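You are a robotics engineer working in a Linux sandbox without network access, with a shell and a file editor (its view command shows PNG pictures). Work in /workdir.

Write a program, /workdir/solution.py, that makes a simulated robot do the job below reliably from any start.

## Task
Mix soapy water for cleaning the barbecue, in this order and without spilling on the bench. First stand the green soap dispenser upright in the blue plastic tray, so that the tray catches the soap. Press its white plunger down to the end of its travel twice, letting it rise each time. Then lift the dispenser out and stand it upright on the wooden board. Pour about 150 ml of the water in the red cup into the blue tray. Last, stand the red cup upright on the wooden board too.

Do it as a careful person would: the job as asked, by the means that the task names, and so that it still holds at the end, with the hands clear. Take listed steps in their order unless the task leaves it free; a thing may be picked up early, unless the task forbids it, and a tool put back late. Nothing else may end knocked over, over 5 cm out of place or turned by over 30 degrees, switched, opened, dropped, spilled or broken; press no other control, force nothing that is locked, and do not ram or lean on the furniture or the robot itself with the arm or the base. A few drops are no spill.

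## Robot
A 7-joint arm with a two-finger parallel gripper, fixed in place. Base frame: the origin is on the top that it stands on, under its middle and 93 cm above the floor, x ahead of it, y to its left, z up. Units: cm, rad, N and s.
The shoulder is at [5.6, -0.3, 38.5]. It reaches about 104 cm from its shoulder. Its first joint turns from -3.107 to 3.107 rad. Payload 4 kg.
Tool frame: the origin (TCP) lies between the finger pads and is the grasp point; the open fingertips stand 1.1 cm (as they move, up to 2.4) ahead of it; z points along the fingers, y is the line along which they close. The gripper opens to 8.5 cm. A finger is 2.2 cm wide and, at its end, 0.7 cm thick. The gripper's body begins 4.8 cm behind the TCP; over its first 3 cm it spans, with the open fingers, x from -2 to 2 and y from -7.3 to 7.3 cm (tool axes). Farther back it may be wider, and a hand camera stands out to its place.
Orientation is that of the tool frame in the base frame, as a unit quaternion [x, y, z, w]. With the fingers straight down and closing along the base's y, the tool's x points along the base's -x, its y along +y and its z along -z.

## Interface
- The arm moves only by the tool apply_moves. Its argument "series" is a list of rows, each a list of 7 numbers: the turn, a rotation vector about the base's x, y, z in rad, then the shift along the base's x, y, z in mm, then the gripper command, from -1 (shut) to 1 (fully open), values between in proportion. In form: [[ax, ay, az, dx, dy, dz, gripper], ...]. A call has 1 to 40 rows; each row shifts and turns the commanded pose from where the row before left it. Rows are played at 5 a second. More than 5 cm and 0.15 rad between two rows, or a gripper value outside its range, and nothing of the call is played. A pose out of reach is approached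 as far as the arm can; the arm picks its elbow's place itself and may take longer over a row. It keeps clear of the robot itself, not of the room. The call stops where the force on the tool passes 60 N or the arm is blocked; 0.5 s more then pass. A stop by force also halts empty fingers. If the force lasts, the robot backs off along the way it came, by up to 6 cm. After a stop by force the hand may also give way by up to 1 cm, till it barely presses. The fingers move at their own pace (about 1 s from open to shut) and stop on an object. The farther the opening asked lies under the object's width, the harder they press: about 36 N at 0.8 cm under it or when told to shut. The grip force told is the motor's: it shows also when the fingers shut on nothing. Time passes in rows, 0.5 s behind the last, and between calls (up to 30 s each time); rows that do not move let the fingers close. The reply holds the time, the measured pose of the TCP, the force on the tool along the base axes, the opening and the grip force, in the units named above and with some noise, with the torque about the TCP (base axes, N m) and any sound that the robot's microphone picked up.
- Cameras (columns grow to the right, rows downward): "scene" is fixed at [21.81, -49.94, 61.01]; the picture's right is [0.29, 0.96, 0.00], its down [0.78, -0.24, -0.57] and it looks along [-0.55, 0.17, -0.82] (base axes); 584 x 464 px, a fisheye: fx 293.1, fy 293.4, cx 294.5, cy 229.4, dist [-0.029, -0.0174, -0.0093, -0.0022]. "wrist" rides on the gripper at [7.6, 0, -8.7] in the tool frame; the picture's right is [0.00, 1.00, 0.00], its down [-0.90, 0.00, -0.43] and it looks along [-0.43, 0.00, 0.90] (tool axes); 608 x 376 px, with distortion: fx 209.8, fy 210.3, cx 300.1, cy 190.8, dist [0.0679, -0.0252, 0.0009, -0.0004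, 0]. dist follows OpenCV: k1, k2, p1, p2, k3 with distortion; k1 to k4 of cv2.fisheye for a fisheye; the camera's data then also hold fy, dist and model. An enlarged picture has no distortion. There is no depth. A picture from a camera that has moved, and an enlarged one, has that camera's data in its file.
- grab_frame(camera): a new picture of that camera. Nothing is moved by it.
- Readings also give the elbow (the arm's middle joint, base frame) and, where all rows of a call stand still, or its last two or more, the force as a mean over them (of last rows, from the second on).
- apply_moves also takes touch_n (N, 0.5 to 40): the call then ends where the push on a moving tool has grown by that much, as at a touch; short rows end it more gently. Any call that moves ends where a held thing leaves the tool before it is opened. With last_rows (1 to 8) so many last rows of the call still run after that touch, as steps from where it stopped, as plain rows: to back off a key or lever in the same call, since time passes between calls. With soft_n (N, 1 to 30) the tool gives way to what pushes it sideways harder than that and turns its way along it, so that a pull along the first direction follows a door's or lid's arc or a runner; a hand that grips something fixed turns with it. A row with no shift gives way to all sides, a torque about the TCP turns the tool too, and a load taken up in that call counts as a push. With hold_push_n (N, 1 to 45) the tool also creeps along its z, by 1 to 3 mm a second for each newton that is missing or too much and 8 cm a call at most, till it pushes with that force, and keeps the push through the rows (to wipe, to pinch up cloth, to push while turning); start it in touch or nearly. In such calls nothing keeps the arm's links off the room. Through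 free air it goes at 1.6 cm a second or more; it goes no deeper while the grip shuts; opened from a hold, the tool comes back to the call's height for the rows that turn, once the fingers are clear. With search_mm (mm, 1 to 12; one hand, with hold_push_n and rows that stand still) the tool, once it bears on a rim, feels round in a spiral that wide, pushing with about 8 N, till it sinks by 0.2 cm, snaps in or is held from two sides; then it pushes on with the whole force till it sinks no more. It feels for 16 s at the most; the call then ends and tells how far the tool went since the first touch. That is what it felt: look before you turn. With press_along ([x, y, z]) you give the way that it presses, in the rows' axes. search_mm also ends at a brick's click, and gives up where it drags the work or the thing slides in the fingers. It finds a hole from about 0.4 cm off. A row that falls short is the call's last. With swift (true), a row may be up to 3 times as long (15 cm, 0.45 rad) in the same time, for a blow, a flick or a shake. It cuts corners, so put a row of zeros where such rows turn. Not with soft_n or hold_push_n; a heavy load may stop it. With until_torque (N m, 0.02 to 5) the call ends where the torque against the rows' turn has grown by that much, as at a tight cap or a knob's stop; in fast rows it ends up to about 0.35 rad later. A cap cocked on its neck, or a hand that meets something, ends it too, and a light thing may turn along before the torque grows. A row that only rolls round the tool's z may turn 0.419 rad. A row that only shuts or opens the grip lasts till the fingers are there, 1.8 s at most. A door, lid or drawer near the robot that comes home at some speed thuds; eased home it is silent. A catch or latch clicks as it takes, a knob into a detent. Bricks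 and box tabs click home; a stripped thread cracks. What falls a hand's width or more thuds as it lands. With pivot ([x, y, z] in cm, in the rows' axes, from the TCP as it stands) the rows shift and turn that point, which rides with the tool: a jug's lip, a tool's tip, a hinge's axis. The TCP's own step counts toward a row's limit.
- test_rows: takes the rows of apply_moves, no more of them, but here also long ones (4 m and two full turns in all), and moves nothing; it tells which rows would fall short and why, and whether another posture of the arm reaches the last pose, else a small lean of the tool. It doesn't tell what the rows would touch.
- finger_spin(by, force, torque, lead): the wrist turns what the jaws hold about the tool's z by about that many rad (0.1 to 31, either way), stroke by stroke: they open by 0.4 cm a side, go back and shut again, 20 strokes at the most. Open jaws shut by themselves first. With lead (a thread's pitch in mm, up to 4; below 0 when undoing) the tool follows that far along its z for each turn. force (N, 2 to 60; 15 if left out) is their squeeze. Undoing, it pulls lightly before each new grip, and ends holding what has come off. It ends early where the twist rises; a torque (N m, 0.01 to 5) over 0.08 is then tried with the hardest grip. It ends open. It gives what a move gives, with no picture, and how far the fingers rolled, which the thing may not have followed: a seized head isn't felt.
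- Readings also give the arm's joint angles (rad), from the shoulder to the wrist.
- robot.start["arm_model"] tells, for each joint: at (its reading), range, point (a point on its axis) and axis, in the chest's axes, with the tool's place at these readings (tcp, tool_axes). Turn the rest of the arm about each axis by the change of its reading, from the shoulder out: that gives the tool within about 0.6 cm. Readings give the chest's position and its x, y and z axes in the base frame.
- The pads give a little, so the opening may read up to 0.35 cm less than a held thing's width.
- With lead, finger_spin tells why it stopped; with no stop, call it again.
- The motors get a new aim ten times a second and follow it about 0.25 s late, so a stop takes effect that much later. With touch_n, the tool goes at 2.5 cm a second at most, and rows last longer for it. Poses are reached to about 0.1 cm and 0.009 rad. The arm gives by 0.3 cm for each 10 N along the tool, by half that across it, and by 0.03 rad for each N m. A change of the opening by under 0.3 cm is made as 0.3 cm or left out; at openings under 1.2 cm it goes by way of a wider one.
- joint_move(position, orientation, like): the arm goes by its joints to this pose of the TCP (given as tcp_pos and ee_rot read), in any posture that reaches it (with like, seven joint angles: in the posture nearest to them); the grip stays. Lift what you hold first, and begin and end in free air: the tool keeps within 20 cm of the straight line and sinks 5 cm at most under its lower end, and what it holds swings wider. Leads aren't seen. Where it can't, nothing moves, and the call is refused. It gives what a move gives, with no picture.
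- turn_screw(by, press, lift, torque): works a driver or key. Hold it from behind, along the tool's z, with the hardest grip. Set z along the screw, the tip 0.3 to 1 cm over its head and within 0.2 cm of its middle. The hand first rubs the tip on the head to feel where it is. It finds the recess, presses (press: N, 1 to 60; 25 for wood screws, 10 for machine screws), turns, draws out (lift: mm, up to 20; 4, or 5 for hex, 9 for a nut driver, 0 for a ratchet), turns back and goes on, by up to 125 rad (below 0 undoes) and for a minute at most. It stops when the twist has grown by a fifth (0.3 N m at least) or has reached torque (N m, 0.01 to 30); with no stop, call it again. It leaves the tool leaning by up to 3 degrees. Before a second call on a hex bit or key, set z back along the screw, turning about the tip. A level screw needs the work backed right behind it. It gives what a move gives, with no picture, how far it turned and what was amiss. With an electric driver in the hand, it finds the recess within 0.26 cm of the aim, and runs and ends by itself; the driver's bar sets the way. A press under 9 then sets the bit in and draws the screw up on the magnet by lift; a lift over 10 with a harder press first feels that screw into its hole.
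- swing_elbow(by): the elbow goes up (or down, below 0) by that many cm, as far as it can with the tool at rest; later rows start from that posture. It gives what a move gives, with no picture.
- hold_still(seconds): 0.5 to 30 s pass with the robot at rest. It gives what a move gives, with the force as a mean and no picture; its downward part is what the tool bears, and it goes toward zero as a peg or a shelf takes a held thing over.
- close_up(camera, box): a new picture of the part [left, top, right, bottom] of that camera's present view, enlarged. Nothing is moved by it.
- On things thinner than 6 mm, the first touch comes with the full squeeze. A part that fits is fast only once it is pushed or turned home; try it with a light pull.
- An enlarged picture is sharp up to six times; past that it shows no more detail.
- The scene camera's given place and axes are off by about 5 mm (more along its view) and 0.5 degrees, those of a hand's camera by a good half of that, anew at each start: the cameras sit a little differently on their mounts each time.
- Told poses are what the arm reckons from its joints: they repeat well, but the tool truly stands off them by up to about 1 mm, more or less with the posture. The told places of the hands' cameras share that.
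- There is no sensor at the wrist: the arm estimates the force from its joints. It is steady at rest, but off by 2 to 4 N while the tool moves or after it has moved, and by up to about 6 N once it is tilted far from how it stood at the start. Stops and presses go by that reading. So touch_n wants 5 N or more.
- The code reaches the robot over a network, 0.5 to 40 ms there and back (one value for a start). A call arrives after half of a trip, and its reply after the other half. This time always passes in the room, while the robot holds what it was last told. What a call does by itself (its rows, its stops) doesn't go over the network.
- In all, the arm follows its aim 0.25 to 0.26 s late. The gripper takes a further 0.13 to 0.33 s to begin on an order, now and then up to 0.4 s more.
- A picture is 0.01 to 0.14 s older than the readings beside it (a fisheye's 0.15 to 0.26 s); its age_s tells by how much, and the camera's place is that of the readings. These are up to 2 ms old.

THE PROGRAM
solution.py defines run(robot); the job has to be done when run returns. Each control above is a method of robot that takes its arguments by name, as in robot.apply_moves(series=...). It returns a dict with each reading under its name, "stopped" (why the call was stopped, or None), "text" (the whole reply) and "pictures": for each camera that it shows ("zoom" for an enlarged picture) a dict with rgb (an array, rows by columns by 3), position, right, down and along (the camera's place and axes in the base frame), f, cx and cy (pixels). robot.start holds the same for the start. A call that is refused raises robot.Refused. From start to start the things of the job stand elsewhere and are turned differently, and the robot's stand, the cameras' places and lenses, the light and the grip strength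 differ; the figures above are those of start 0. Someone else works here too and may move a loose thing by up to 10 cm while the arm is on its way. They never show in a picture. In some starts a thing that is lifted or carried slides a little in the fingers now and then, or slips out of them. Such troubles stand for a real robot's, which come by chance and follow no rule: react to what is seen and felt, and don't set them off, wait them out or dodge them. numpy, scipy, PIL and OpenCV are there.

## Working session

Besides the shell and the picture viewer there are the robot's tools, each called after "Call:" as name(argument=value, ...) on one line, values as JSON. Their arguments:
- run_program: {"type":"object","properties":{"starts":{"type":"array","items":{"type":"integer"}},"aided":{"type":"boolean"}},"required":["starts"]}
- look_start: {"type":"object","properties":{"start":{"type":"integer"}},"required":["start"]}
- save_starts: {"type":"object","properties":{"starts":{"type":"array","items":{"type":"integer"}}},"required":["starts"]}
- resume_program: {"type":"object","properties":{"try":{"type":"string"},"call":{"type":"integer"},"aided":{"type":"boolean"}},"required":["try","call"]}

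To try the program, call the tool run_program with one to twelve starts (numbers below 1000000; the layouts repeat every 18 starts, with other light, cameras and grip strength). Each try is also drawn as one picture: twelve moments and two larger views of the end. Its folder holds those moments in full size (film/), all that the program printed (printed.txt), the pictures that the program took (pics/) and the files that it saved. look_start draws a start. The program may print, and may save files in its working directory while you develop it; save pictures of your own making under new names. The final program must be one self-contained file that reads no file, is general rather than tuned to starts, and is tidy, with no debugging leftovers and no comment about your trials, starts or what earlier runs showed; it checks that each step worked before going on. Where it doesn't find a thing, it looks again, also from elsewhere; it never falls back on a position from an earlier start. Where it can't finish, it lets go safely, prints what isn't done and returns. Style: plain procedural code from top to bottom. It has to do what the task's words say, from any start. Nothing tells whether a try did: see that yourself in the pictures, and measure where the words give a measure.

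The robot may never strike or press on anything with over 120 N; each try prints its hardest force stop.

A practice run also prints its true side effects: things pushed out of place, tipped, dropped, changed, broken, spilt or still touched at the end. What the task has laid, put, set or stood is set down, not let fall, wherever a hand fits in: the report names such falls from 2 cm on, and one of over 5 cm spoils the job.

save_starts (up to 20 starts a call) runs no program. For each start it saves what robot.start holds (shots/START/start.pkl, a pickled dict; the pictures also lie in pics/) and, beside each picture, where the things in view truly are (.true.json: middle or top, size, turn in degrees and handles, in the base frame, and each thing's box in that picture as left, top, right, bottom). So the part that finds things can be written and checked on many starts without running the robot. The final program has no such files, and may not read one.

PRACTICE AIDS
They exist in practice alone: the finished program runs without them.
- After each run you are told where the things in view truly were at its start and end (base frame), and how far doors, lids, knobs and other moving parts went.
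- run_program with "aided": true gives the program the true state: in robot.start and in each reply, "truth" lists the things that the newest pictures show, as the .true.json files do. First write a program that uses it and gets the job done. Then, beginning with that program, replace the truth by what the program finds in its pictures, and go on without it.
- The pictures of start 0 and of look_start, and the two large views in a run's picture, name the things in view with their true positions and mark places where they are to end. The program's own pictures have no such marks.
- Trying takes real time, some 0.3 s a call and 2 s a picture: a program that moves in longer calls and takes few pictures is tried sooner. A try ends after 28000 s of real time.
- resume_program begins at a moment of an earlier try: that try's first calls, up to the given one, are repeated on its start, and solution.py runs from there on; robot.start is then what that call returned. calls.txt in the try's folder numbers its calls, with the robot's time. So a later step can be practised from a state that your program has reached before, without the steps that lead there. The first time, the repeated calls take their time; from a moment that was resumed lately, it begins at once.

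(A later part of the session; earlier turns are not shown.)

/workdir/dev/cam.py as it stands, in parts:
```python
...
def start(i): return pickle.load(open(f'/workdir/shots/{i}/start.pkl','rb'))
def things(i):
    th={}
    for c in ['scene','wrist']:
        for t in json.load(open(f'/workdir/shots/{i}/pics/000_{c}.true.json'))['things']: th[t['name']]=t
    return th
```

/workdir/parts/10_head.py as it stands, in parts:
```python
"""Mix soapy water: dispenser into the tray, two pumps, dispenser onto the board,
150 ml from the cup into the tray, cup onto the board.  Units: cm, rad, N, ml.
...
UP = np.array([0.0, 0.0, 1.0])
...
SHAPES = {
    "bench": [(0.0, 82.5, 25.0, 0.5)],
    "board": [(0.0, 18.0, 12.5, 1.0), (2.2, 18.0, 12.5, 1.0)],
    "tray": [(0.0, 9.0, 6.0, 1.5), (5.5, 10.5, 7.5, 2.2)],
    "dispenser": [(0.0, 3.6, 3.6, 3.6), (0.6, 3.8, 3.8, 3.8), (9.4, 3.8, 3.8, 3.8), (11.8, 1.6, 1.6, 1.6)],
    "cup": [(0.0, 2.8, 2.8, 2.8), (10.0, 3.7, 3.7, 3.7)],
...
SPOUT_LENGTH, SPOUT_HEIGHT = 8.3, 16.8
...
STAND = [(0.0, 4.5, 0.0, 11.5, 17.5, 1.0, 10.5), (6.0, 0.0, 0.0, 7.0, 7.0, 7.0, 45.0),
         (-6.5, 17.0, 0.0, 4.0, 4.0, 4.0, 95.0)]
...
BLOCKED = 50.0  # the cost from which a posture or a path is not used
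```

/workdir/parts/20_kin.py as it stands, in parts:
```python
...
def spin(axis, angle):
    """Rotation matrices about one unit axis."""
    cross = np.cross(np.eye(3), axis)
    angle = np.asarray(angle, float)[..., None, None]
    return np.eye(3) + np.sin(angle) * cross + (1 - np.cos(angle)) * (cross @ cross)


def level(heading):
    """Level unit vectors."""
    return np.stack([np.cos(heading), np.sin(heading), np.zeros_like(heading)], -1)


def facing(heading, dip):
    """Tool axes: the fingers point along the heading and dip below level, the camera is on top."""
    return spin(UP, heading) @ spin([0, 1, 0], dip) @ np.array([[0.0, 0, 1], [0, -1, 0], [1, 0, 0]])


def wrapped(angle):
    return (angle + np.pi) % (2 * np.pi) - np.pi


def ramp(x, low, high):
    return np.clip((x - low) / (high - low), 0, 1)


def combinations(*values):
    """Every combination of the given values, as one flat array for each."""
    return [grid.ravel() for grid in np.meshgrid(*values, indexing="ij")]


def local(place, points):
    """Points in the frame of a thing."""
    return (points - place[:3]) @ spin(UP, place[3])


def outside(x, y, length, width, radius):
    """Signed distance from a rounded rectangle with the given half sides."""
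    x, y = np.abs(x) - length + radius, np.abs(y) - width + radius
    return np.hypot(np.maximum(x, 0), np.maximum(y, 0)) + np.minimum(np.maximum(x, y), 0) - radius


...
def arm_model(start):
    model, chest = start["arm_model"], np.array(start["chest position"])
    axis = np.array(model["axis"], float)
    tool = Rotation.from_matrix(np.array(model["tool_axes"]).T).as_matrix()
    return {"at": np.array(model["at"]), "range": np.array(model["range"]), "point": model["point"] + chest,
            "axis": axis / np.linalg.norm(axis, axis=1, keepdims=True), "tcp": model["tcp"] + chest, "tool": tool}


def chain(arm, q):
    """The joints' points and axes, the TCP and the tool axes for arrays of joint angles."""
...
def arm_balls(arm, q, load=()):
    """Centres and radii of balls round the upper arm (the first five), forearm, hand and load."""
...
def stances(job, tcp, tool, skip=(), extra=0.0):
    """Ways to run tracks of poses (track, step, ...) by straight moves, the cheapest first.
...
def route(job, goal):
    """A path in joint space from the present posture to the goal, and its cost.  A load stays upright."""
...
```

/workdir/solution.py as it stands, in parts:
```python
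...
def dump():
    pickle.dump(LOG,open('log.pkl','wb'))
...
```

```bash
cd /workdir/parts; cat > 30_see.py <<'E'


# ---------------------------------------------------------------- pictures

def project(view, points):
    """Pixel places of points, and whether they lie in the picture."""
    offset = points - view["position"]
    x, y, z = offset @ view["right"], offset @ view["down"], offset @ view["along"]
    k = view.get("dist", np.zeros(4))
    if view.get("model") == "fisheye":
        radius = np.hypot(x, y) + 1e-9
        angle = np.arctan2(radius, z)
        scale = angle * np.polyval([*k[3::-1], 1], angle ** 2) / radius
        x, y, inside = x * scale, y * scale, angle < 1.03
    else:
        x, y = x / np.maximum(z, 0.1), y / np.maximum(z, 0.1)
        square = x * x + y * y
        scale, inside = 1 + k[0] * square + k[1] * square ** 2, (z > 0.5) & (square < 3)
        x, y = (x * scale + 2 * k[2] * x * y + k[3] * (square + 2 * x * x),
                y * scale + 2 * k[3] * x * y + k[2] * (square + 2 * y * y))
    u, v = view["cx"] + view["f"] * x, view["cy"] + view.get("fy", view["f"]) * y
    rows, columns = view["rgb"].shape[:2]
    return u, v, inside & (u > 0) & (u < columns - 1) & (v > 0) & (v < rows - 1)


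def in_sight(view, points):
    """Whether points lie in the picture with no part of the robot before them."""
    rays = points - view["position"]
    length = np.linalg.norm(rays, axis=-1, keepdims=True)
    centres, radii = view["balls"]
    centres = centres - view["position"]
    along = rays / length @ centres.T
    hidden = (along > 0) & (along < length) & ((centres ** 2).sum(1) - along ** 2 < radii ** 2)
    return project(view, points)[2] & ~hidden.any(-1)


def likeness(view, name):
    """How well each pixel's colour fits a thing, from 0 to 1."""
    if name not in view["maps"]:
        smooth = cv2.GaussianBlur(view["rgb"].astype(np.float32) / 255, (0, 0), 0.6)
        hue, colour, light = cv2.split(cv2.cvtColor(smooth, cv2.COLOR_RGB2HSV))
        hue = np.where(hue > 300, hue - 360, hue)
        if name == "tray":
            fit = ramp(np.abs(hue - 232), 40, 25) * ramp(colour, 0.2, 0.5)
        elif name in ("cup", "bottle"):
            fit = ramp(np.abs(hue + 5), 34, 20) * ramp(colour, 0.15, 0.45)
        elif name == "dispenser":
            fit = ramp(np.abs(hue - 132), 68, 36) * ramp(colour, 0.1, 0.22) * ramp(light, 0.2, 0.32)
        elif name == "board":
            fit = ramp(hue + 68 * colour, 84, 62) * ramp(hue, 14, 22) * ramp(colour, 0.18, 0.28)
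        elif name == "bench":
            fit = ramp(np.abs(hue - 48), 22, 14) * ramp(colour, 0.26, 0.4) - 0.6 * ramp(colour, 0.28, 0.18)
            fit = fit * ramp(light, 0.2, 0.35)
        elif name == "white":
            fit = ramp(colour, 0.35, 0.1) * ramp(light, 0.25, 0.45)
        else:
            fit = ramp(light, 0.5, 0.25)
        view["maps"][name] = fit.astype(np.float32)
    return view["maps"][name]


def sampled(view, image, points):
    """An image's values at the places of a two-dimensional array of points."""
    u, v, _ = project(view, points)
    return cv2.remap(image, u.astype(np.float32), v.astype(np.float32), cv2.INTER_LINEAR, None, cv2.BORDER_REPLICATE)


# ---------------------------------------------------------------- finding things

def guesses(views, name, centre, reach, foot, count):
    """Likely places of a thing within reach of a centre, from the pictures laid flat at its heights."""
    step = 2.0 if name == "bench" else 1.0
    _, length, width, _ = np.max(SHAPES[name], axis=0)
    margin = np.ceil((np.hypot(length, width) + 3) / step)
    cells = step * np.arange(-margin - reach // step, margin + reach // step + 1)
    x, y = np.meshgrid(centre[0] + cells, centre[1] + cells)
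    layers = []
    for height, *slab in (SHAPES[name] if length == width else SHAPES[name][-1:]):
        points = np.stack([x, y, np.full_like(x, foot + height)], -1)
        seen = [in_sight(view, points) for view in views]
        total = sum(sampled(view, likeness(view, name), points) * mask for view, mask in zip(views, seen))
        layers.append(((total / (sum(seen) + 0.3)).astype(np.float32), slab))
    u, v = np.meshgrid(*[step * np.arange(-margin, margin + 1)] * 2)
    turns = [0.0] if length == width else np.radians(np.arange(0, 180, 1.5 if name == "bench" else 6))
    scores = np.zeros((len(turns),) + x.shape, np.float32)
    for i, turn in enumerate(turns):
        for layer, slab in layers:
            distance = outside(u * np.cos(turn) + v * np.sin(turn), v * np.cos(turn) - u * np.sin(turn), *slab)
            inner, band = ramp(distance, step / 2, -step / 2), ramp(np.abs(distance - 1.5 * step), 1.5 * step, step / 2)
            kernel = inner / inner.sum() - (0.3 if name == "bench" else 0.8) * band / band.sum()
            scores[i] += cv2.filter2D(layer, -1, kernel.astype(np.float32))
    best = np.where(np.hypot(x - centre[0], y - centre[1]) <= reach, scores.max(0), -9)
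    places = []
    for _ in range(count):
        cell = np.unravel_index(best.argmax(), best.shape)
        places.append(np.array([x[cell], y[cell], foot, turns[scores[:, cell[0], cell[1]].argmax()]]))
        best[np.hypot(x - x[cell], y - y[cell]) < 4] = -9
    return places


def outline(view, name, place):
    """Points on a thing's outline as a camera sees it, and the outward directions across the line of sight."""
    around = level(np.linspace(0, 2 * np.pi, 48, endpoint=False) + np.pi / 48)
    corners = np.vstack([around * radius + np.sign(around) * [length - radius, width - radius, 0] + height * UP
                         for height, length, width, radius in SHAPES[name]])
    rays = corners @ spin(UP, place[3]).T + place[:3] - view["position"]
    middle = (rays / np.linalg.norm(rays, axis=1, keepdims=True)).mean(0)
    plane = np.linalg.svd(middle[None])[2][1:]
    hull = cv2.convexHull((100 * rays @ plane.T / (rays @ middle)[:, None]).astype(np.float32), returnPoints=False)
    ring = rays[np.append(hull, hull[0])]
    ends = np.append(0, np.cumsum(np.linalg.norm(np.cross(ring[1:], ring[:-1]), axis=1)))
    marks = np.linspace(0, ends[-1], 90, endpoint=False)
    points = np.stack([np.interp(marks, ends, column) for column in ring.T], -1)
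    normals = np.cross(points, np.diff(ring, axis=0)[np.searchsorted(ends, marks, "right") - 1])
    normals *= -np.sign(normals @ middle)[:, None] / np.linalg.norm(normals, axis=1, keepdims=True)
    return points + view["position"], normals


def edge_strength(profiles):
    """How sharply each row of values falls at each of its places; 1 is a full step."""
    taps = np.arange(-7, 8) * np.exp(-np.arange(-7, 8) ** 2 / 12.5)
    return cv2.filter2D(profiles, -1, -(taps / taps[8:].sum())[None], borderType=cv2.BORDER_REPLICATE)


def fitted(view, name, place):
    """A thing's place refined by its outline in one picture, the fit's quality and the share of the outline seen."""
    _, length, width, _ = SHAPES[name][-1]
    dx, dy, arc = combinations(*[np.linspace(-5, 5, 15)] * 2, np.linspace(-4, 4, 9) if length != width else [0.0])
    quality, share = 0.0, 0.0
    for blur in (0.3, 0.15, 0.06):
        points, normals = outline(view, name, place)
        seen = in_sight(view, points + 0.5 * normals) & in_sight(view, points - 0.5 * normals)
        if seen.mean() < 0.2:
            return place, 0.0, 0.0
        points, normals = points[seen], normals[seen]
        across = points[:, None] + blur * np.arange(-20, 21)[:, None] * normals[:, None]
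        edges = edge_strength(sampled(view, likeness(view, name), across))
        swing = (np.cross(UP, points - place[:3]) * normals).sum(1) / length
        at = 20 + np.outer(normals[:, 0], dx) + np.outer(normals[:, 1], dy) + np.outer(swing, arc)
        whole, rows = at.astype(int), np.arange(len(points))[:, None]
        score = (edges[rows, whole] * (1 - at % 1) + edges[rows, whole + 1] * (at % 1)).mean(0)
        best = np.argmax(score - 0.0003 * (dx ** 2 + dy ** 2 + arc ** 2))
        place = place + blur * np.array([dx[best], dy[best], 0, arc[best] / length])
        if blur == 0.15:
            quality, share = score[best], seen.mean()
    return place, quality, share


def located(views, name, centre, reach, foot=0.0, allowed=None):
    """The place of a thing near a centre that the pictures agree on best, and its quality."""
    best, best_quality = None, 0.0
    for guess in guesses(views, name, centre, reach, foot, 5):
        if allowed is not None and not allowed(guess):
            continue
        places, qualities, shares = map(np.array, zip(*[fitted(view, name, guess) for view in views]))
        nearness = np.array([30 / np.linalg.norm(view["position"] - guess[:3]) for view in views])
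        quality = (qualities * shares * nearness).sum() / ((shares * nearness).sum() + 0.03)
        if quality > best_quality:
            weights = (np.maximum(qualities, 0) * shares) ** 2 * nearness ** 3 + 1e-9
            best, best_quality = weights @ places / weights.sum(), quality
    return best, best_quality


def spout_turn(views, place):
    """The direction of the dispenser's spout, and by how much it stands out from all others."""
    turns = np.radians(np.arange(0, 360, 2.0))
    line = place[:3] + SPOUT_HEIGHT * UP + np.linspace(2.5, SPOUT_LENGTH - 0.5, 14)[:, None] * level(turns)[:, None]
    score, total = 0.0, 0.05
    for view in views:
        own = fitted(view, "dispenser", place)
        points = line + own[0][:3] - place[:3]
        aside = np.cross(points - view["position"], level(turns)[:, None])
        aside *= 1.0 / np.linalg.norm(aside, axis=-1, keepdims=True)
        left, middle, right = (sampled(view, likeness(view, "white"), points + s * aside) for s in (-1, 0, 1))
        sight = view["position"] - place[:3] - SPOUT_HEIGHT * UP
        weight = own[1] * max(sight[2], 0) * 30 / (sight @ sight)
        ridge = middle - np.maximum(left, right) + 0.3 * (middle - (left + right) / 2) + 0.2 * middle
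        score, total = score + weight * (ridge * in_sight(view, points)).mean(1), total + weight
    best = np.argmax(score)
    others = np.abs(wrapped(turns - turns[best])) > 0.35
    return turns[best], (score[best] - score[others].max()) / total


def camera_shift(views):
    """How far the hand camera sits to the side of its told place: the fingers must look mirrored."""
    y, z = np.meshgrid(np.arange(2.8, 7.0, 0.05), np.arange(-3.0, 2.2, 0.05))
    shifts = np.arange(-1.0, 1.0, 0.02)
    unlike = np.zeros(len(shifts))
    for view in views:
        for i, shift in enumerate(shifts):
            sides = [view["tcp"] + np.stack([0 * y, s * y - shift, z], -1) @ view["tool"].T for s in (-1, 1)]
            unlike[i] += np.abs(np.subtract(*[sampled(view, likeness(view, "dark"), s) for s in sides])).mean()
    return shifts[unlike.argmin()]


def as_view(job, picture, on_hand):
    """A picture with what is needed to read it: the arm's place and the parts of the robot that hide things."""
    centres, radii = arm_balls(job["arm"], job["q"], job["held"]["balls"] if job["held"] else ())
    view = {key: np.array(value, float) if isinstance(value, list) else value for key, value in picture.items()}
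    view.update(maps={}, tcp=job["at"], tool=job["held_tool"])
    if on_hand:
        view["position"] = view["position"] + job["camera_shift"] * view["tool"][:, 1]
    apart = np.linalg.norm(centres - view["position"], axis=1) > radii + 1
    view["balls"] = centres[apart], radii[apart]
    return view
E
cd ../dev; cat > pe1.py <<'E'
import sys,time,pickle,numpy as np
import cam
src=''.join(open('../parts/'+f).read() for f in ['10_head.py','20_kin.py','30_see.py']); exec(src)
np.set_printoptions(linewidth=200,suppress=True,precision=2)
TH=pickle.load(open('TH.pkl','rb')); B=pickle.load(open('BENCH.pkl','rb'))
rad=np.radians
NAMES={'board':'wooden board','tray':'blue plastic tray','dispenser':'dish soap dispenser','cup':'plastic cup','bottle':'washing-up liquid'}
def views0(i):
    s=cam.start(i)
    job={'arm':arm_model(s),'q':np.array(s['joint angles']),'held':None,'at':np.array(s['tcp_pos']),'held_tool':Rotation.from_quat(s['ee_rot']).as_matrix(),'camera_shift':0}
    return job,[as_view(job,s['pictures'][c],c=='wrist') for c in ('scene','wrist')]
if __name__=='__main__':
  for i in map(int,sys.argv[1:]):
    job,V=views0(i); t0=time.process_time(); b=B[i%18]
    g=guesses(V,'bench',np.zeros(2),76,0,1)[0]
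    e=local(np.array([b[0],b[1],0,b[2]]),g[:3])
    out='%3d bench %5.1f %5.1f %5.1f sh %5.2f t%.1f|'%(i,e[0],e[1],np.degrees(wrapped(2*(g[3]-b[2]))/2),camera_shift(V[1:]),time.process_time()-t0)
    onb=lambda p: outside(*local(g,p[:3])[:2],85,25,0)<0
    for n in NAMES:
        p,q=located(V,n,g,82,0,onb)
        t=TH[i%18].get(NAMES[n])
        if p is None: out+=' %s none        |'%n[:4]; continue
        err=np.hypot(*(p[:2]-t['centre'][:2])) if t else -1
        out+=' %s q%.2f e%5.1f'%(n[:4],q,err)
        if n in('board','tray'): out+=' a%4.0f'%np.degrees(wrapped(2*(p[3]-rad(t['yaw'])))/2)
        if n=='dispenser':
            a,m=spout_turn(V,p); out+=' a%4.0f m%.2f'%(np.degrees(wrapped(a-rad(t['yaw']-90))),m)
        out+='|'
    print(out,'%.1f'%(time.process_time()-t0),flush=True)
E
python -c "
import sys; sys.path.insert(0,'.'); import cam; s=cam.start(1); print({k:type(v) for k,v in s['pictures']['wrist'].items()})"; OMP_NUM_THREADS=1 python pe1.py $(seq 18 53)
```

```text
{'position': <class 'numpy.ndarray'>, 'right': <class 'numpy.ndarray'>, 'down': <class 'numpy.ndarray'>, 'along': <class 'numpy.ndarray'>, 'f': <class 'float'>, 'cx': <class 'float'>, 'cy': <class 'float'>, 'fy': <class 'float'>, 'dist': <class 'numpy.ndarray'>, 'model': <class 'str'>, 'age_s': <class 'float'>, 'rgb': <class 'numpy.ndarray'>}
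 18 bench  -4.8  -1.0   0.0 sh -0.04 t0.3| boar q0.36 e  4.5 a   0| tray q0.69 e  0.8 a   1| disp q0.54 e  1.8 a   5 m0.43| cup q0.72 e  1.6| bott q0.28 e -1.0| 0.8
 19 bench   1.3   0.3  -1.5 sh  0.00 t0.3| boar q0.48 e  0.2 a  -1| tray q0.54 e  0.5 a  -0| disp q0.56 e  0.3 a   3 m1.13| cup q0.84 e  0.2| bott q0.08 e  8.2| 0.8
 20 bench   0.5   0.0   0.0 sh -0.12 t0.3| boar q0.28 e  0.9 a   1| tray q0.82 e  0.4 a   0| disp q0.46 e  1.0 a   2 m0.12| cup q0.77 e  0.3| bott q0.54 e  1.3| 0.9
 21 bench   0.2  -1.2  -1.5 sh  0.28 t0.3| boar q0.35 e  1.3 a  -0| tray q0.58 e  0.6 a  -0| disp q0.69 e  0.1 a   1 m1.08| cup q0.74 e  0.4| bott q0.43 e 10.4| 0.8
 22 bench  -0.2  -0.5   0.0 sh  0.02 t0.3| boar none        | tray q0.71 e  0.5 a   0| disp q0.62 e  0.3 a  -2 m0.52| cup q0.77 e  0.2| bott q0.49 e 45.8| 0.7
 23 bench   1.4   0.9   0.0 sh  0.12 t0.3| boar q0.32 e  0.5 a  -1| tray q0.60 e  0.5 a   0| disp q0.55 e  0.5 a   2 m0.63| cup q0.60 e  0.5| bott q0.34 e 40.2| 0.9
 24 bench  -1.5   0.7   0.0 sh -0.26 t0.3| boar q0.35 e  1.8 a  -1| tray q0.63 e  0.2 a  -1| disp q0.53 e  0.2 a   4 m0.66| cup q0.75 e  1.1| bott q0.41 e -1.0| 0.9
 25 bench  -1.2   1.0   0.0 sh -0.16 t0.3| boar q0.23 e  4.5 a  -0| tray q0.62 e  0.9 a   0| disp q0.43 e  1.9 a  -1 m0.50| cup q0.83 e  0.0| bott q0.57 e 22.2| 0.8
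 26 bench  -5.5  -1.0   0.0 sh -0.14 t0.3| boar q0.35 e  0.9 a   1| tray q0.59 e  0.6 a   0| disp q0.45 e  0.8 a  16 m0.55| cup q0.76 e  0.7| bott q0.45 e 39.7| 0.9
 27 bench   3.8  -1.0   0.0 sh -0.10 t0.3| boar q0.14 e 13.9 a -70| tray q0.80 e  0.4 a  -1| disp q0.35 e  1.0 a -32 m0.20| cup q0.53 e  0.7| bott none        | 0.8
 28 bench  -3.0   0.5   0.0 sh -0.06 t0.3| boar q0.30 e  2.1 a   0| tray q0.68 e  1.0 a  -1| disp q0.52 e  0.6 a   2 m0.69| cup q0.79 e  0.9| bott q0.69 e -1.0| 0.9
 29 bench  -2.2   0.0   0.0 sh -0.08 t0.3| boar q0.40 e  0.7 a  -2| tray q0.72 e  0.3 a  -1| disp q0.62 e  0.2 a   3 m0.34| cup q0.83 e  0.2| bott q0.51 e 26.4| 0.9
 30 bench   3.5   1.0   0.0 sh -0.02 t0.3| boar q0.40 e  0.3 a  -1| tray q0.59 e  1.9 a  -1| disp q0.39 e  5.6 a  -6 m0.05| cup q0.31 e 44.1| bott q0.18 e -1.0| 0.9
 31 bench  -0.8   0.5   0.0 sh -0.30 t0.3| boar q0.39 e  0.6 a  -1| tray q0.68 e  0.8 a  -0| disp q0.58 e  1.7 a  -9 m0.02| cup q0.62 e  0.6| bott q0.40 e -1.0| 0.8
 32 bench  -0.5  -1.0   0.0 sh -0.02 t0.3| boar q0.42 e  0.6 a  -1| tray q0.68 e  0.1 a   1| disp q0.62 e  0.4 a   3 m0.95| cup q0.35 e 21.3| bott q0.38 e  0.1| 0.8
 33 bench  -0.6   0.9   0.0 sh  0.12 t0.3| boar q0.45 e  0.5 a  -0| tray q0.67 e  0.7 a  -1| disp q0.64 e  0.4 a  -2 m1.10| cup q0.34 e 30.1| bott q0.45 e -1.0| 0.8
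 34 bench  -3.3   0.3   0.0 sh -0.08 t0.3| boar q0.28 e  0.7 a   1| tray q0.64 e  0.4 a   0| disp q0.41 e  1.4 a  -7 m0.74| cup q0.79 e  0.2| bott q0.54 e  1.1| 0.9
 35 bench  -3.5  -0.8   0.0 sh  0.02 t0.3| boar q0.49 e  0.6 a  -0| tray q0.59 e  0.4 a  -1| disp q0.61 e  1.4 a   1 m0.52| cup q0.80 e  0.9| bott q0.18 e -1.0| 0.8
 36 bench  -2.8   1.0   1.5 sh  0.12 t0.3| boar q0.27 e  2.6 a   3| tray q0.69 e  0.4 a   0| disp q0.00 e 10.2 a 173 m0.00| cup q0.58 e 23.2| bott q0.15 e -1.0| 0.7
 37 bench   1.3   0.3  -1.5 sh -0.34 t0.3| boar q0.47 e  0.3 a  -1| tray q0.64 e  0.5 a  -0| disp q0.67 e  0.0 a   1 m1.13| cup q0.69 e  0.5| bott q0.36 e  2.2| 0.8
 38 bench  -2.3   0.0   0.0 sh  0.28 t0.3| boar q0.19 e  8.6 a   1| tray q0.73 e  0.2 a   1| disp q0.69 e  0.5 a   0 m1.00| cup q0.73 e  0.6| bott q0.52 e  0.6| 0.8
 39 bench   2.2   0.8   0.0 sh -0.24 t0.3| boar q0.16 e  7.7 a -89| tray q0.71 e  0.4 a   0| disp q0.52 e  0.3 a  -3 m0.73| cup q0.69 e  0.8| bott q0.42 e  0.6| 0.8
 40 bench  -0.2  -0.5  -1.5 sh -0.10 t0.3| boar q0.37 e  0.8 a   0| tray q0.54 e  1.2 a  -0| disp q0.59 e  0.9 a  -2 m0.35| cup q0.74 e  0.4| bott q0.44 e  1.4| 0.8
 41 bench   2.9  -0.5   0.0 sh -0.08 t0.3| boar q0.40 e  0.2 a  -0| tray q0.71 e  0.3 a   0| disp q0.56 e  0.1 a   2 m1.07| cup q0.82 e  0.3| bott q0.47 e 39.2| 0.8
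 42 bench   0.5   0.7   0.0 sh  0.10 t0.3| boar q0.38 e  0.8 a   1| tray q0.70 e  0.5 a   1| disp q0.70 e  0.1 a   4 m1.16| cup q0.80 e  0.3| bott q0.46 e -1.0| 0.8
 43 bench   0.7   1.0   0.0 sh -0.08 t0.3| boar q0.20 e  9.3 a -77| tray q0.60 e  0.6 a  -0| disp q0.54 e  0.4 a   7 m0.80| cup q0.77 e  0.2| bott q0.46 e 22.4| 0.8
 44 bench  -1.5  -1.0   0.0 sh -0.06 t0.3| boar q0.34 e  1.5 a   0| tray q0.58 e  0.4 a   0| disp q0.48 e  0.3 a   0 m0.64| cup q0.81 e  0.3| bott q0.58 e  0.4| 0.9
 45 bench  -0.2  -1.0   0.0 sh  0.02 t0.3| boar q0.40 e  3.7 a   0| tray q0.71 e  0.4 a  -1| disp q0.53 e  1.1 a  14 m0.14| cup q0.64 e  0.2| bott q0.44 e  0.1| 0.9
 46 bench   3.0   0.5   0.0 sh -0.08 t0.3| boar q0.30 e  1.2 a   0| tray q0.66 e  0.5 a  -1| disp q0.50 e  1.2 a   6 m0.75| cup q0.81 e  0.1| bott q0.49 e -1.0| 0.9
 47 bench   0.6   0.0   0.0 sh -0.06 t0.3| boar q0.41 e  1.0 a  -0| tray q0.60 e  0.3 a  -1| disp q0.66 e  0.9 a  -5 m0.91| cup q0.30 e 28.6| bott q0.36 e  2.3| 0.8
 48 bench  -6.5  -1.0  -1.5 sh  0.00 t0.3| boar q0.46 e  0.6 a   0| tray q0.71 e  0.3 a  -1| disp none        | cup q0.51 e  0.4| bott none        | 0.8
 49 bench  -0.8   0.5   0.0 sh  0.00 t0.3| boar q0.38 e  0.2 a  -1| tray q0.71 e  0.4 a  -1| disp q0.58 e  1.0 a -15 m0.52| cup q0.68 e  0.8| bott none        | 0.8
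 50 bench  -0.5   1.0   0.0 sh -0.16 t0.3| boar q0.43 e  0.5 a  -0| tray q0.71 e  0.4 a  -0| disp q0.53 e  1.4 a-179 m0.22| cup q0.44 e 22.0| bott q0.48 e  1.7| 0.8
 51 bench  26.3  -0.5   0.0 sh -0.22 t0.3| boar q0.52 e  0.5 a  -0| tray q0.53 e  0.7 a  -0| disp q0.59 e  0.3 a  -2 m0.83| cup q0.71 e  0.2| bott q0.49 e -1.0| 0.9
 52 bench  -3.3   0.3   0.0 sh  0.00 t0.3| boar q0.25 e  0.1 a   0| tray q0.61 e  0.6 a   0| disp q0.45 e  2.1 a -23 m0.17| cup q0.71 e  0.0| bott q0.52 e  0.7| 0.9
 53 bench   2.5  -0.8   1.5 sh  0.10 t0.3| boar q0.39 e  0.8 a  -1| tray q0.64 e  0.3 a  -1| disp q0.53 e  1.2 a 147 m0.01| cup q0.73 e  0.6| bott q0.36 e -1.0| 0.8
```

```bash
cd /workdir/parts; sed -i 's/view.update(maps={}, tcp=job\["at"\], tool=job\["held_tool"\])/view.update(maps={}, tcp=job["tcp"], tool=job["tool"])/; s/    view = {key: np.array(value, float) if isinstance(value, list) else value for key, value in picture.items()}/    view = dict(picture)/' 30_see.py
cat >> 10_head.py <<'E'

CAMERA = np.array([7.6, 0.0, -8.7])  # the hand camera in the tool frame
CAMERA_ALONG, CAMERA_DOWN = np.array([-0.43, 0.0, 0.9]), np.array([-0.9, 0.0, -0.43])
# The least quality of fit at which a thing counts as seen.
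SEEN = {"tray": 0.42, "board": 0.2, "dispenser": 0.38, "cup": 0.48, "bottle": 0.25}

HEADINGS = np.radians(np.arange(0, 360, 10.0))
GRIP_DIPS = np.radians([15.0, 22.0, 30.0])
GRIP_HEIGHT = {"dispenser": 7.6, "cup": 7.2}
GRIP_WIDTH = {"dispenser": 7.45, "cup": 7.05}
GRIP_SHORT = 0.3  # the TCP stays this far short of a thing's axis
STAND_OFF, LIFT = 12.0, 9.0
OPEN, SHUT = 1.0, -1.0
E
cat > 40_move.py <<'E'


# ---------------------------------------------------------------- moving

def noted(job, reply):
    job.update(q=np.array(reply["joint angles"]), tcp=np.array(reply["tcp_pos"]), width=reply["width"],
               tool=Rotation.from_quat(reply["ee_rot"]).as_matrix(), force=np.array(reply["wrist_force"]))
    return reply


def still_held(job):
    return job["width"] > GRIP_WIDTH[job["held"]["name"]] - 0.9


def play(job, tcp, tool, **options):
    """Move through poses, one a row.  Returns why the arm stopped, or None."""
    turns = Rotation.from_matrix([job["tool"], *np.broadcast_to(tool, (len(tcp), 3, 3))])
    shifts = 10 * np.diff(np.vstack([job["tcp"], tcp]), axis=0)
    rows = np.column_stack([(turns[1:] * turns[:-1].inv()).as_rotvec(), shifts, np.full(len(tcp), job["grip"])])
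    for first in range(0, len(rows), 40):
        stopped = noted(job, job["robot"].apply_moves(series=rows[first:first + 40].tolist(), **options))["stopped"]
        if stopped:
            return stopped
    return None


def glide(job, tcp, tool, step=2.0, **options):
    """Move straight to a pose, by `step` cm a row at most."""
    turn = Rotation.from_matrix(tool @ job["tool"].T).as_rotvec()
    rows = int(max(np.linalg.norm(tcp - job["tcp"]) / step, np.linalg.norm(turn) / 0.08)) + 1
    shares = np.arange(1, rows + 1)[:, None] / rows
    tools = Rotation.from_rotvec(shares * turn).as_matrix() @ job["tool"]
    return play(job, job["tcp"] + shares * (tcp - job["tcp"]), tools, **options)


def set_grip(job, command):
    job["grip"] = command
    noted(job, job["robot"].apply_moves(series=[[0, 0, 0, 0, 0, 0, command]] * 4))


def wait(job, seconds):
    noted(job, job["robot"].hold_still(seconds=seconds))


def run_path(job, path):
    """Follow a joint-space path in short joint moves.  Returns whether the arm kept to it."""
    longest = 0.3 if job["held"] else 0.45
    for number, q in enumerate(path[1:], 1):
        if number + 1 < len(path) and np.abs(path[number + 1] - job["q"]).max() < longest:
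            continue
        _, _, tcp, tool = chain(job["arm"], q)
        try:
            reply = noted(job, job["robot"].joint_move(
                position=tcp.tolist(), orientation=Rotation.from_matrix(tool).as_quat().tolist(), like=q.tolist()))
        except job["robot"].Refused:
            return False
        if reply["stopped"] or np.abs(job["q"] - q).max() > 0.25 or (job["held"] and not still_held(job)):
            return False
    return True


def travel(job, ways):
    """Go to the first pose of the cheapest way that has a clear path.  Returns that way's track number."""
    cost, track, first = ways
    cost = cost.copy()
    for _ in range(8):
        if not len(cost) or cost.min() >= BLOCKED or (job["held"] and not still_held(job)):
            break
        best = np.argmin(cost + 0.25 * np.linalg.norm(first - job["q"], axis=1))
        path, path_cost = route(job, first[best])
        if path_cost < BLOCKED and run_path(job, path):
            return track[best]
        cost += 1.5 * ramp(np.abs(first - first[best]).max(1), 1.5, 0.2)
    return None


def least_cost(ways):
    return ways[0].min(initial=BLOCKED)


# ---------------------------------------------------------------- looking

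def picture(job, camera="wrist"):
    return as_view(job, job["robot"].grab_frame(camera=camera)["pictures"][camera], camera == "wrist")


def on_free_bench(job, name, place):
    """Whether a place lies on the bench and is not that of another standing thing."""
    others = [other for key, other in job["things"].items() if key in ("cup", "bottle", "dispenser") and key != name]
    clear = name in ("tray", "board") or all(np.linalg.norm(other[:2] - place[:2]) > 5.5 for other in others)
    return clear and outside(*local(job["things"]["bench"], place[:3])[:2], 85, 25.5, 0) < 0


def update_things(job, view):
    """Bring the places of the things up to date from one picture.  Returns how far each one seen has moved."""
    moved = {}
    for name, old in job["things"].items():
        distance = np.linalg.norm(view["position"] - old[:3])
        if name == "bench" or distance > 75:
            continue
        place, quality, share = fitted(view, name, old)
        if quality < SEEN[name] + 0.15:
            other, other_quality = located([view], name, old, 13, old[2], lambda p: on_free_bench(job, name, p))
            if other_quality > max(quality + 0.08, SEEN[name] + 0.05):
                place, quality, share = fitted(view, name, other)
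        if quality >= SEEN[name] and share > 0.35:
            if name in ("cup", "bottle", "dispenser"):
                place[3] = old[3]
            moved[name] = np.linalg.norm(place[:2] - old[:2])
            job["things"][name] = place
    return moved


def settled_look(job, name):
    """Look until a thing is seen at rest.  Returns how far it is from where it was thought to be, or None."""
    before = job["things"][name].copy()
    for _ in range(6):
        job["view"] = picture(job)
        moved = update_things(job, job["view"]).get(name)
        if moved is None:
            return None
        if moved < 0.5:
            return np.linalg.norm(job["things"][name][:2] - before[:2])
        wait(job, 0.6)
    return None


def go_and_see(job, target, distances, avoid=()):
    """Take the hand camera to a place from which it sees a point, away from the given camera places."""
    if job["held"]:
        heading, dip, side, distance = combinations(HEADINGS, job["held"]["dip"], [-0.7, 0.7], distances)
    else:
        heading, dip, side, distance = combinations(HEADINGS, np.radians([35, 50, 65, 80]), 0.0, distances)
    tool = facing(heading, dip)
    sight = CAMERA_ALONG + np.outer(side, [0, 1, 0]) + (0.0 if job["held"] else -0.22) * CAMERA_DOWN
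    sight = np.einsum("nij,nj->ni", tool, sight / np.linalg.norm(sight, axis=1, keepdims=True))
    camera = target - distance[:, None] * sight
    line = target + np.linspace(0.1, 1, 10)[:, None, None] * (camera - target)
    extra = 1.5 * ramp(-sight[:, 2], 0.95, 0.5) + 0.02 * distance
    for x, y, _, length, width, radius, height in STAND:
        hidden = (outside(line[..., 0] - x, line[..., 1] - y, length, width, radius) < 1) & (line[..., 2] < height)
        extra = extra + 3 * hidden.any(0)
    for place in avoid:
        extra = extra + 3 * ramp(np.linalg.norm(camera - place, axis=1), 25, 8)
    return travel(job, stances(job, (camera - tool @ CAMERA)[:, None], tool[:, None], extra=extra)) is not None


def survey(job, views):
    """Look along the bench with the hand camera and find the things on it."""
    things = job["things"]
    things["bench"] = guesses(views, "bench", np.zeros(2), 76, 0.0, 1)[0]
    find_things(job, views)
    robot_at = local(things["bench"], job["arm"]["point"][0])[0]
    stops = [s for s in robot_at + np.array([-70, -28, 28, 70]) if abs(s) < 74]
    hand_at = local(things["bench"], job["tcp"])[0]
    if abs(hand_at - stops[-1]) < abs(hand_at - stops[0]):
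        stops.reverse()
    for repeat in range(2):
        for s in stops[::-1] if repeat else stops:
            target = things["bench"][:3] + s * level(things["bench"][3])
            if go_and_see(job, target, [45.0, 52.0], [view["position"] for view in views[2:]] if repeat else []):
                views.append(picture(job))
                things["bench"] = guesses(views, "bench", things["bench"], 30, 0.0, 1)[0]
                find_things(job, views)
        missing = [name for name in ("tray", "board", "dispenser", "cup") if name not in things]
        if not missing:
            job["camera_shift"] = camera_shift(views[1:])
            return
    raise RuntimeError("did not find the " + " and the ".join(missing))


def find_things(job, views):
    things = job["things"]
    for name in SEEN:
        things.pop(name, None)
    for name in SEEN:
        place, quality = located(views, name, things["bench"], 84, 0.0, lambda p: on_free_bench(job, name, p))
        if quality >= SEEN[name]:
            things[name] = place
    if "dispenser" in things:
        things["dispenser"][3], job["spout_clarity"] = spout_turn(views, things["dispenser"])


def inspect(job, name):
    """Go and look at a thing, from elsewhere if it is not seen, and read the direction of the dispenser's spout."""
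    tried, views = [], []
    for _ in range(4):
        target = job["things"][name][:3] + 0.7 * SHAPES[name][-1][0] * UP
        if not go_and_see(job, target, [34.0, 42.0], tried):
            break
        tried.append(job["tcp"] + job["tool"] @ CAMERA)
        moved = settled_look(job, name)
        if moved is None:
            continue
        if name != "dispenser":
            return True
        views = [job["view"]] + (views if moved < 1.5 else [])
        job["things"][name][3], job["spout_clarity"] = spout_turn(views, job["things"][name])
        if job["spout_clarity"] > 0.3:
            return True
    return False
E
cat > 90_surveyonly.py <<'E'


def run(robot):
    job = {"robot": robot, "arm": arm_model(robot.start), "things": {}, "held": None, "grip": OPEN,
           "camera_shift": 0.0, "dice": np.random.default_rng(0)}
    noted(job, robot.start)
    pictures = robot.start["pictures"]
    survey(job, [as_view(job, pictures["scene"], False), as_view(job, pictures["wrist"], True)])
    print('shift', job['camera_shift'], 'clarity', job['spout_clarity'])
    for name in ('dispenser', 'cup', 'tray', 'board'):
        print(name, inspect(job, name))
E
cat > ../dev/tail.py <<'E'


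# ======== development logging ========
import pickle as _pickle, time as _time, traceback as _tb
np.set_printoptions(linewidth=200, suppress=True, precision=2)
_LOG = []; _VIEWS = []; _TRUTH = {}; _JOB = {}
_NAMES = {'board': 'wooden board', 'tray': 'blue plastic tray', 'dispenser': 'dish soap dispenser', 'cup': 'plastic cup', 'bottle': 'washing-up liquid'}
class _Proxy:
    def __init__(s, r):
        s._r = r; s.start = r.start; s.Refused = r.Refused; s.n = 0; s.clock = 0
        for t in r.start.get('truth', []): _TRUTH[t['name']] = t
    def __getattr__(s, name):
        f = getattr(s._r, name)
        def call(**k):
            s.n += 1
            try: r = f(**k)
            except s._r.Refused as e:
                print('  REFUSED', s.n, name, str(e)[:300]); raise
            for t in r.get('truth', []) or []: _TRUTH[t['name']] = t
            s.clock = r.get('clock', s.clock)
            _LOG.append((s.n, name, k, {a: b for a, b in r.items() if a != 'pictures'}))
            if r.get('stopped') and 'as much as was asked' not in r['text']: print('  STOPPED', s.n, name, r['stopped'], r['text'][:300].replace('\n', ' | '))
            if name == 'joint_move':
                d = np.abs(np.array(r['joint angles']) - k['like']).max()
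                if d > 0.08: print('  off plan', s.n, np.array(k['like']), r['joint angles'])
            return r
        return call
def _tag(): return '[%3d %5.1fs]' % (_JOB['job']['robot'].n, _JOB['job']['robot'].clock)
def _err(name, p):
    t = _TRUTH.get(_NAMES.get(name))
    if t is None: return '%s@(%.1f,%.1f)' % (name[:4], p[0], p[1])
    s = '%s(%.2f,%.2f' % (name[:4], p[0] - t['centre'][0], p[1] - t['centre'][1])
    if name in ('tray', 'board'): s += ',%.0f' % np.degrees(wrapped(2 * (p[3] - np.radians(t['yaw']))) / 2)
    if name == 'dispenser': s += ',%.0f' % np.degrees(wrapped(p[3] - np.radians(t['yaw'] - 90)))
    return s + ')'
def _wrap(name, after):
    if name not in globals(): return
    f = globals()[name]
    def g(*a, **k):
        if isinstance(a[0], dict) and 'robot' in a[0]: _JOB['job'] = a[0]
        t = _time.process_time(); r = f(*a, **k); after(r, _time.process_time() - t, *a, **k); return r
    globals()[name] = g
def _keep(r, t, job, *a, **k):
    _VIEWS.append({'view': {a: b for a, b in r.items() if a != 'maps'}, 'truth': dict(_TRUTH), 'n': job['robot'].n, 'q': job['q'], 'width': job['width'],
                   'things': {a: b.copy() for a, b in job['things'].items()}, 'held': _pickle.loads(_pickle.dumps(job['held'])), 'shift': job['camera_shift']})
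_wrap('as_view', _keep)
_wrap('find_things', lambda r, t, job, *a: print(_tag(), 'find', ' '.join(_err(n, p) for n, p in job['things'].items()), '%.1fs' % t))
_wrap('update_things', lambda r, t, job, *a: print(_tag(), 'look', ' '.join(_err(n, job['things'][n]) + 'm%.1f' % m for n, m in r.items())))
_wrap('route', lambda r, t, job, goal: print(_tag(), 'route', goal, 'cost %.2f %.1fs' % (r[1], t)))
_wrap('stances', lambda r, t, *a, **k: t > 0.5 and print(_tag(), 'stances n=%d best %.2f %.1fs' % (len(r[0]), least_cost(r), t)))
_wrap('spout_turn', lambda r, t, *a: print('      spout %.0f clarity %.2f' % (np.degrees(r[0]), r[1])))
#EXTRA
_run = run
def run(robot):
    try: _run(_Proxy(robot))
    except Exception: print(_tb.format_exc())
    _pickle.dump({'log': _LOG, 'views': _VIEWS, 'arm_model': robot.start['arm_model'], 'chest position': robot.start['chest position']}, open('log.pkl', 'wb'))
E
cd /workdir; cat parts/10_head.py parts/20_kin.py parts/30_see.py parts/40_move.py parts/90_surveyonly.py dev/tail.py > solution.py; python -c "import solution"
```

```text
(no output)
```

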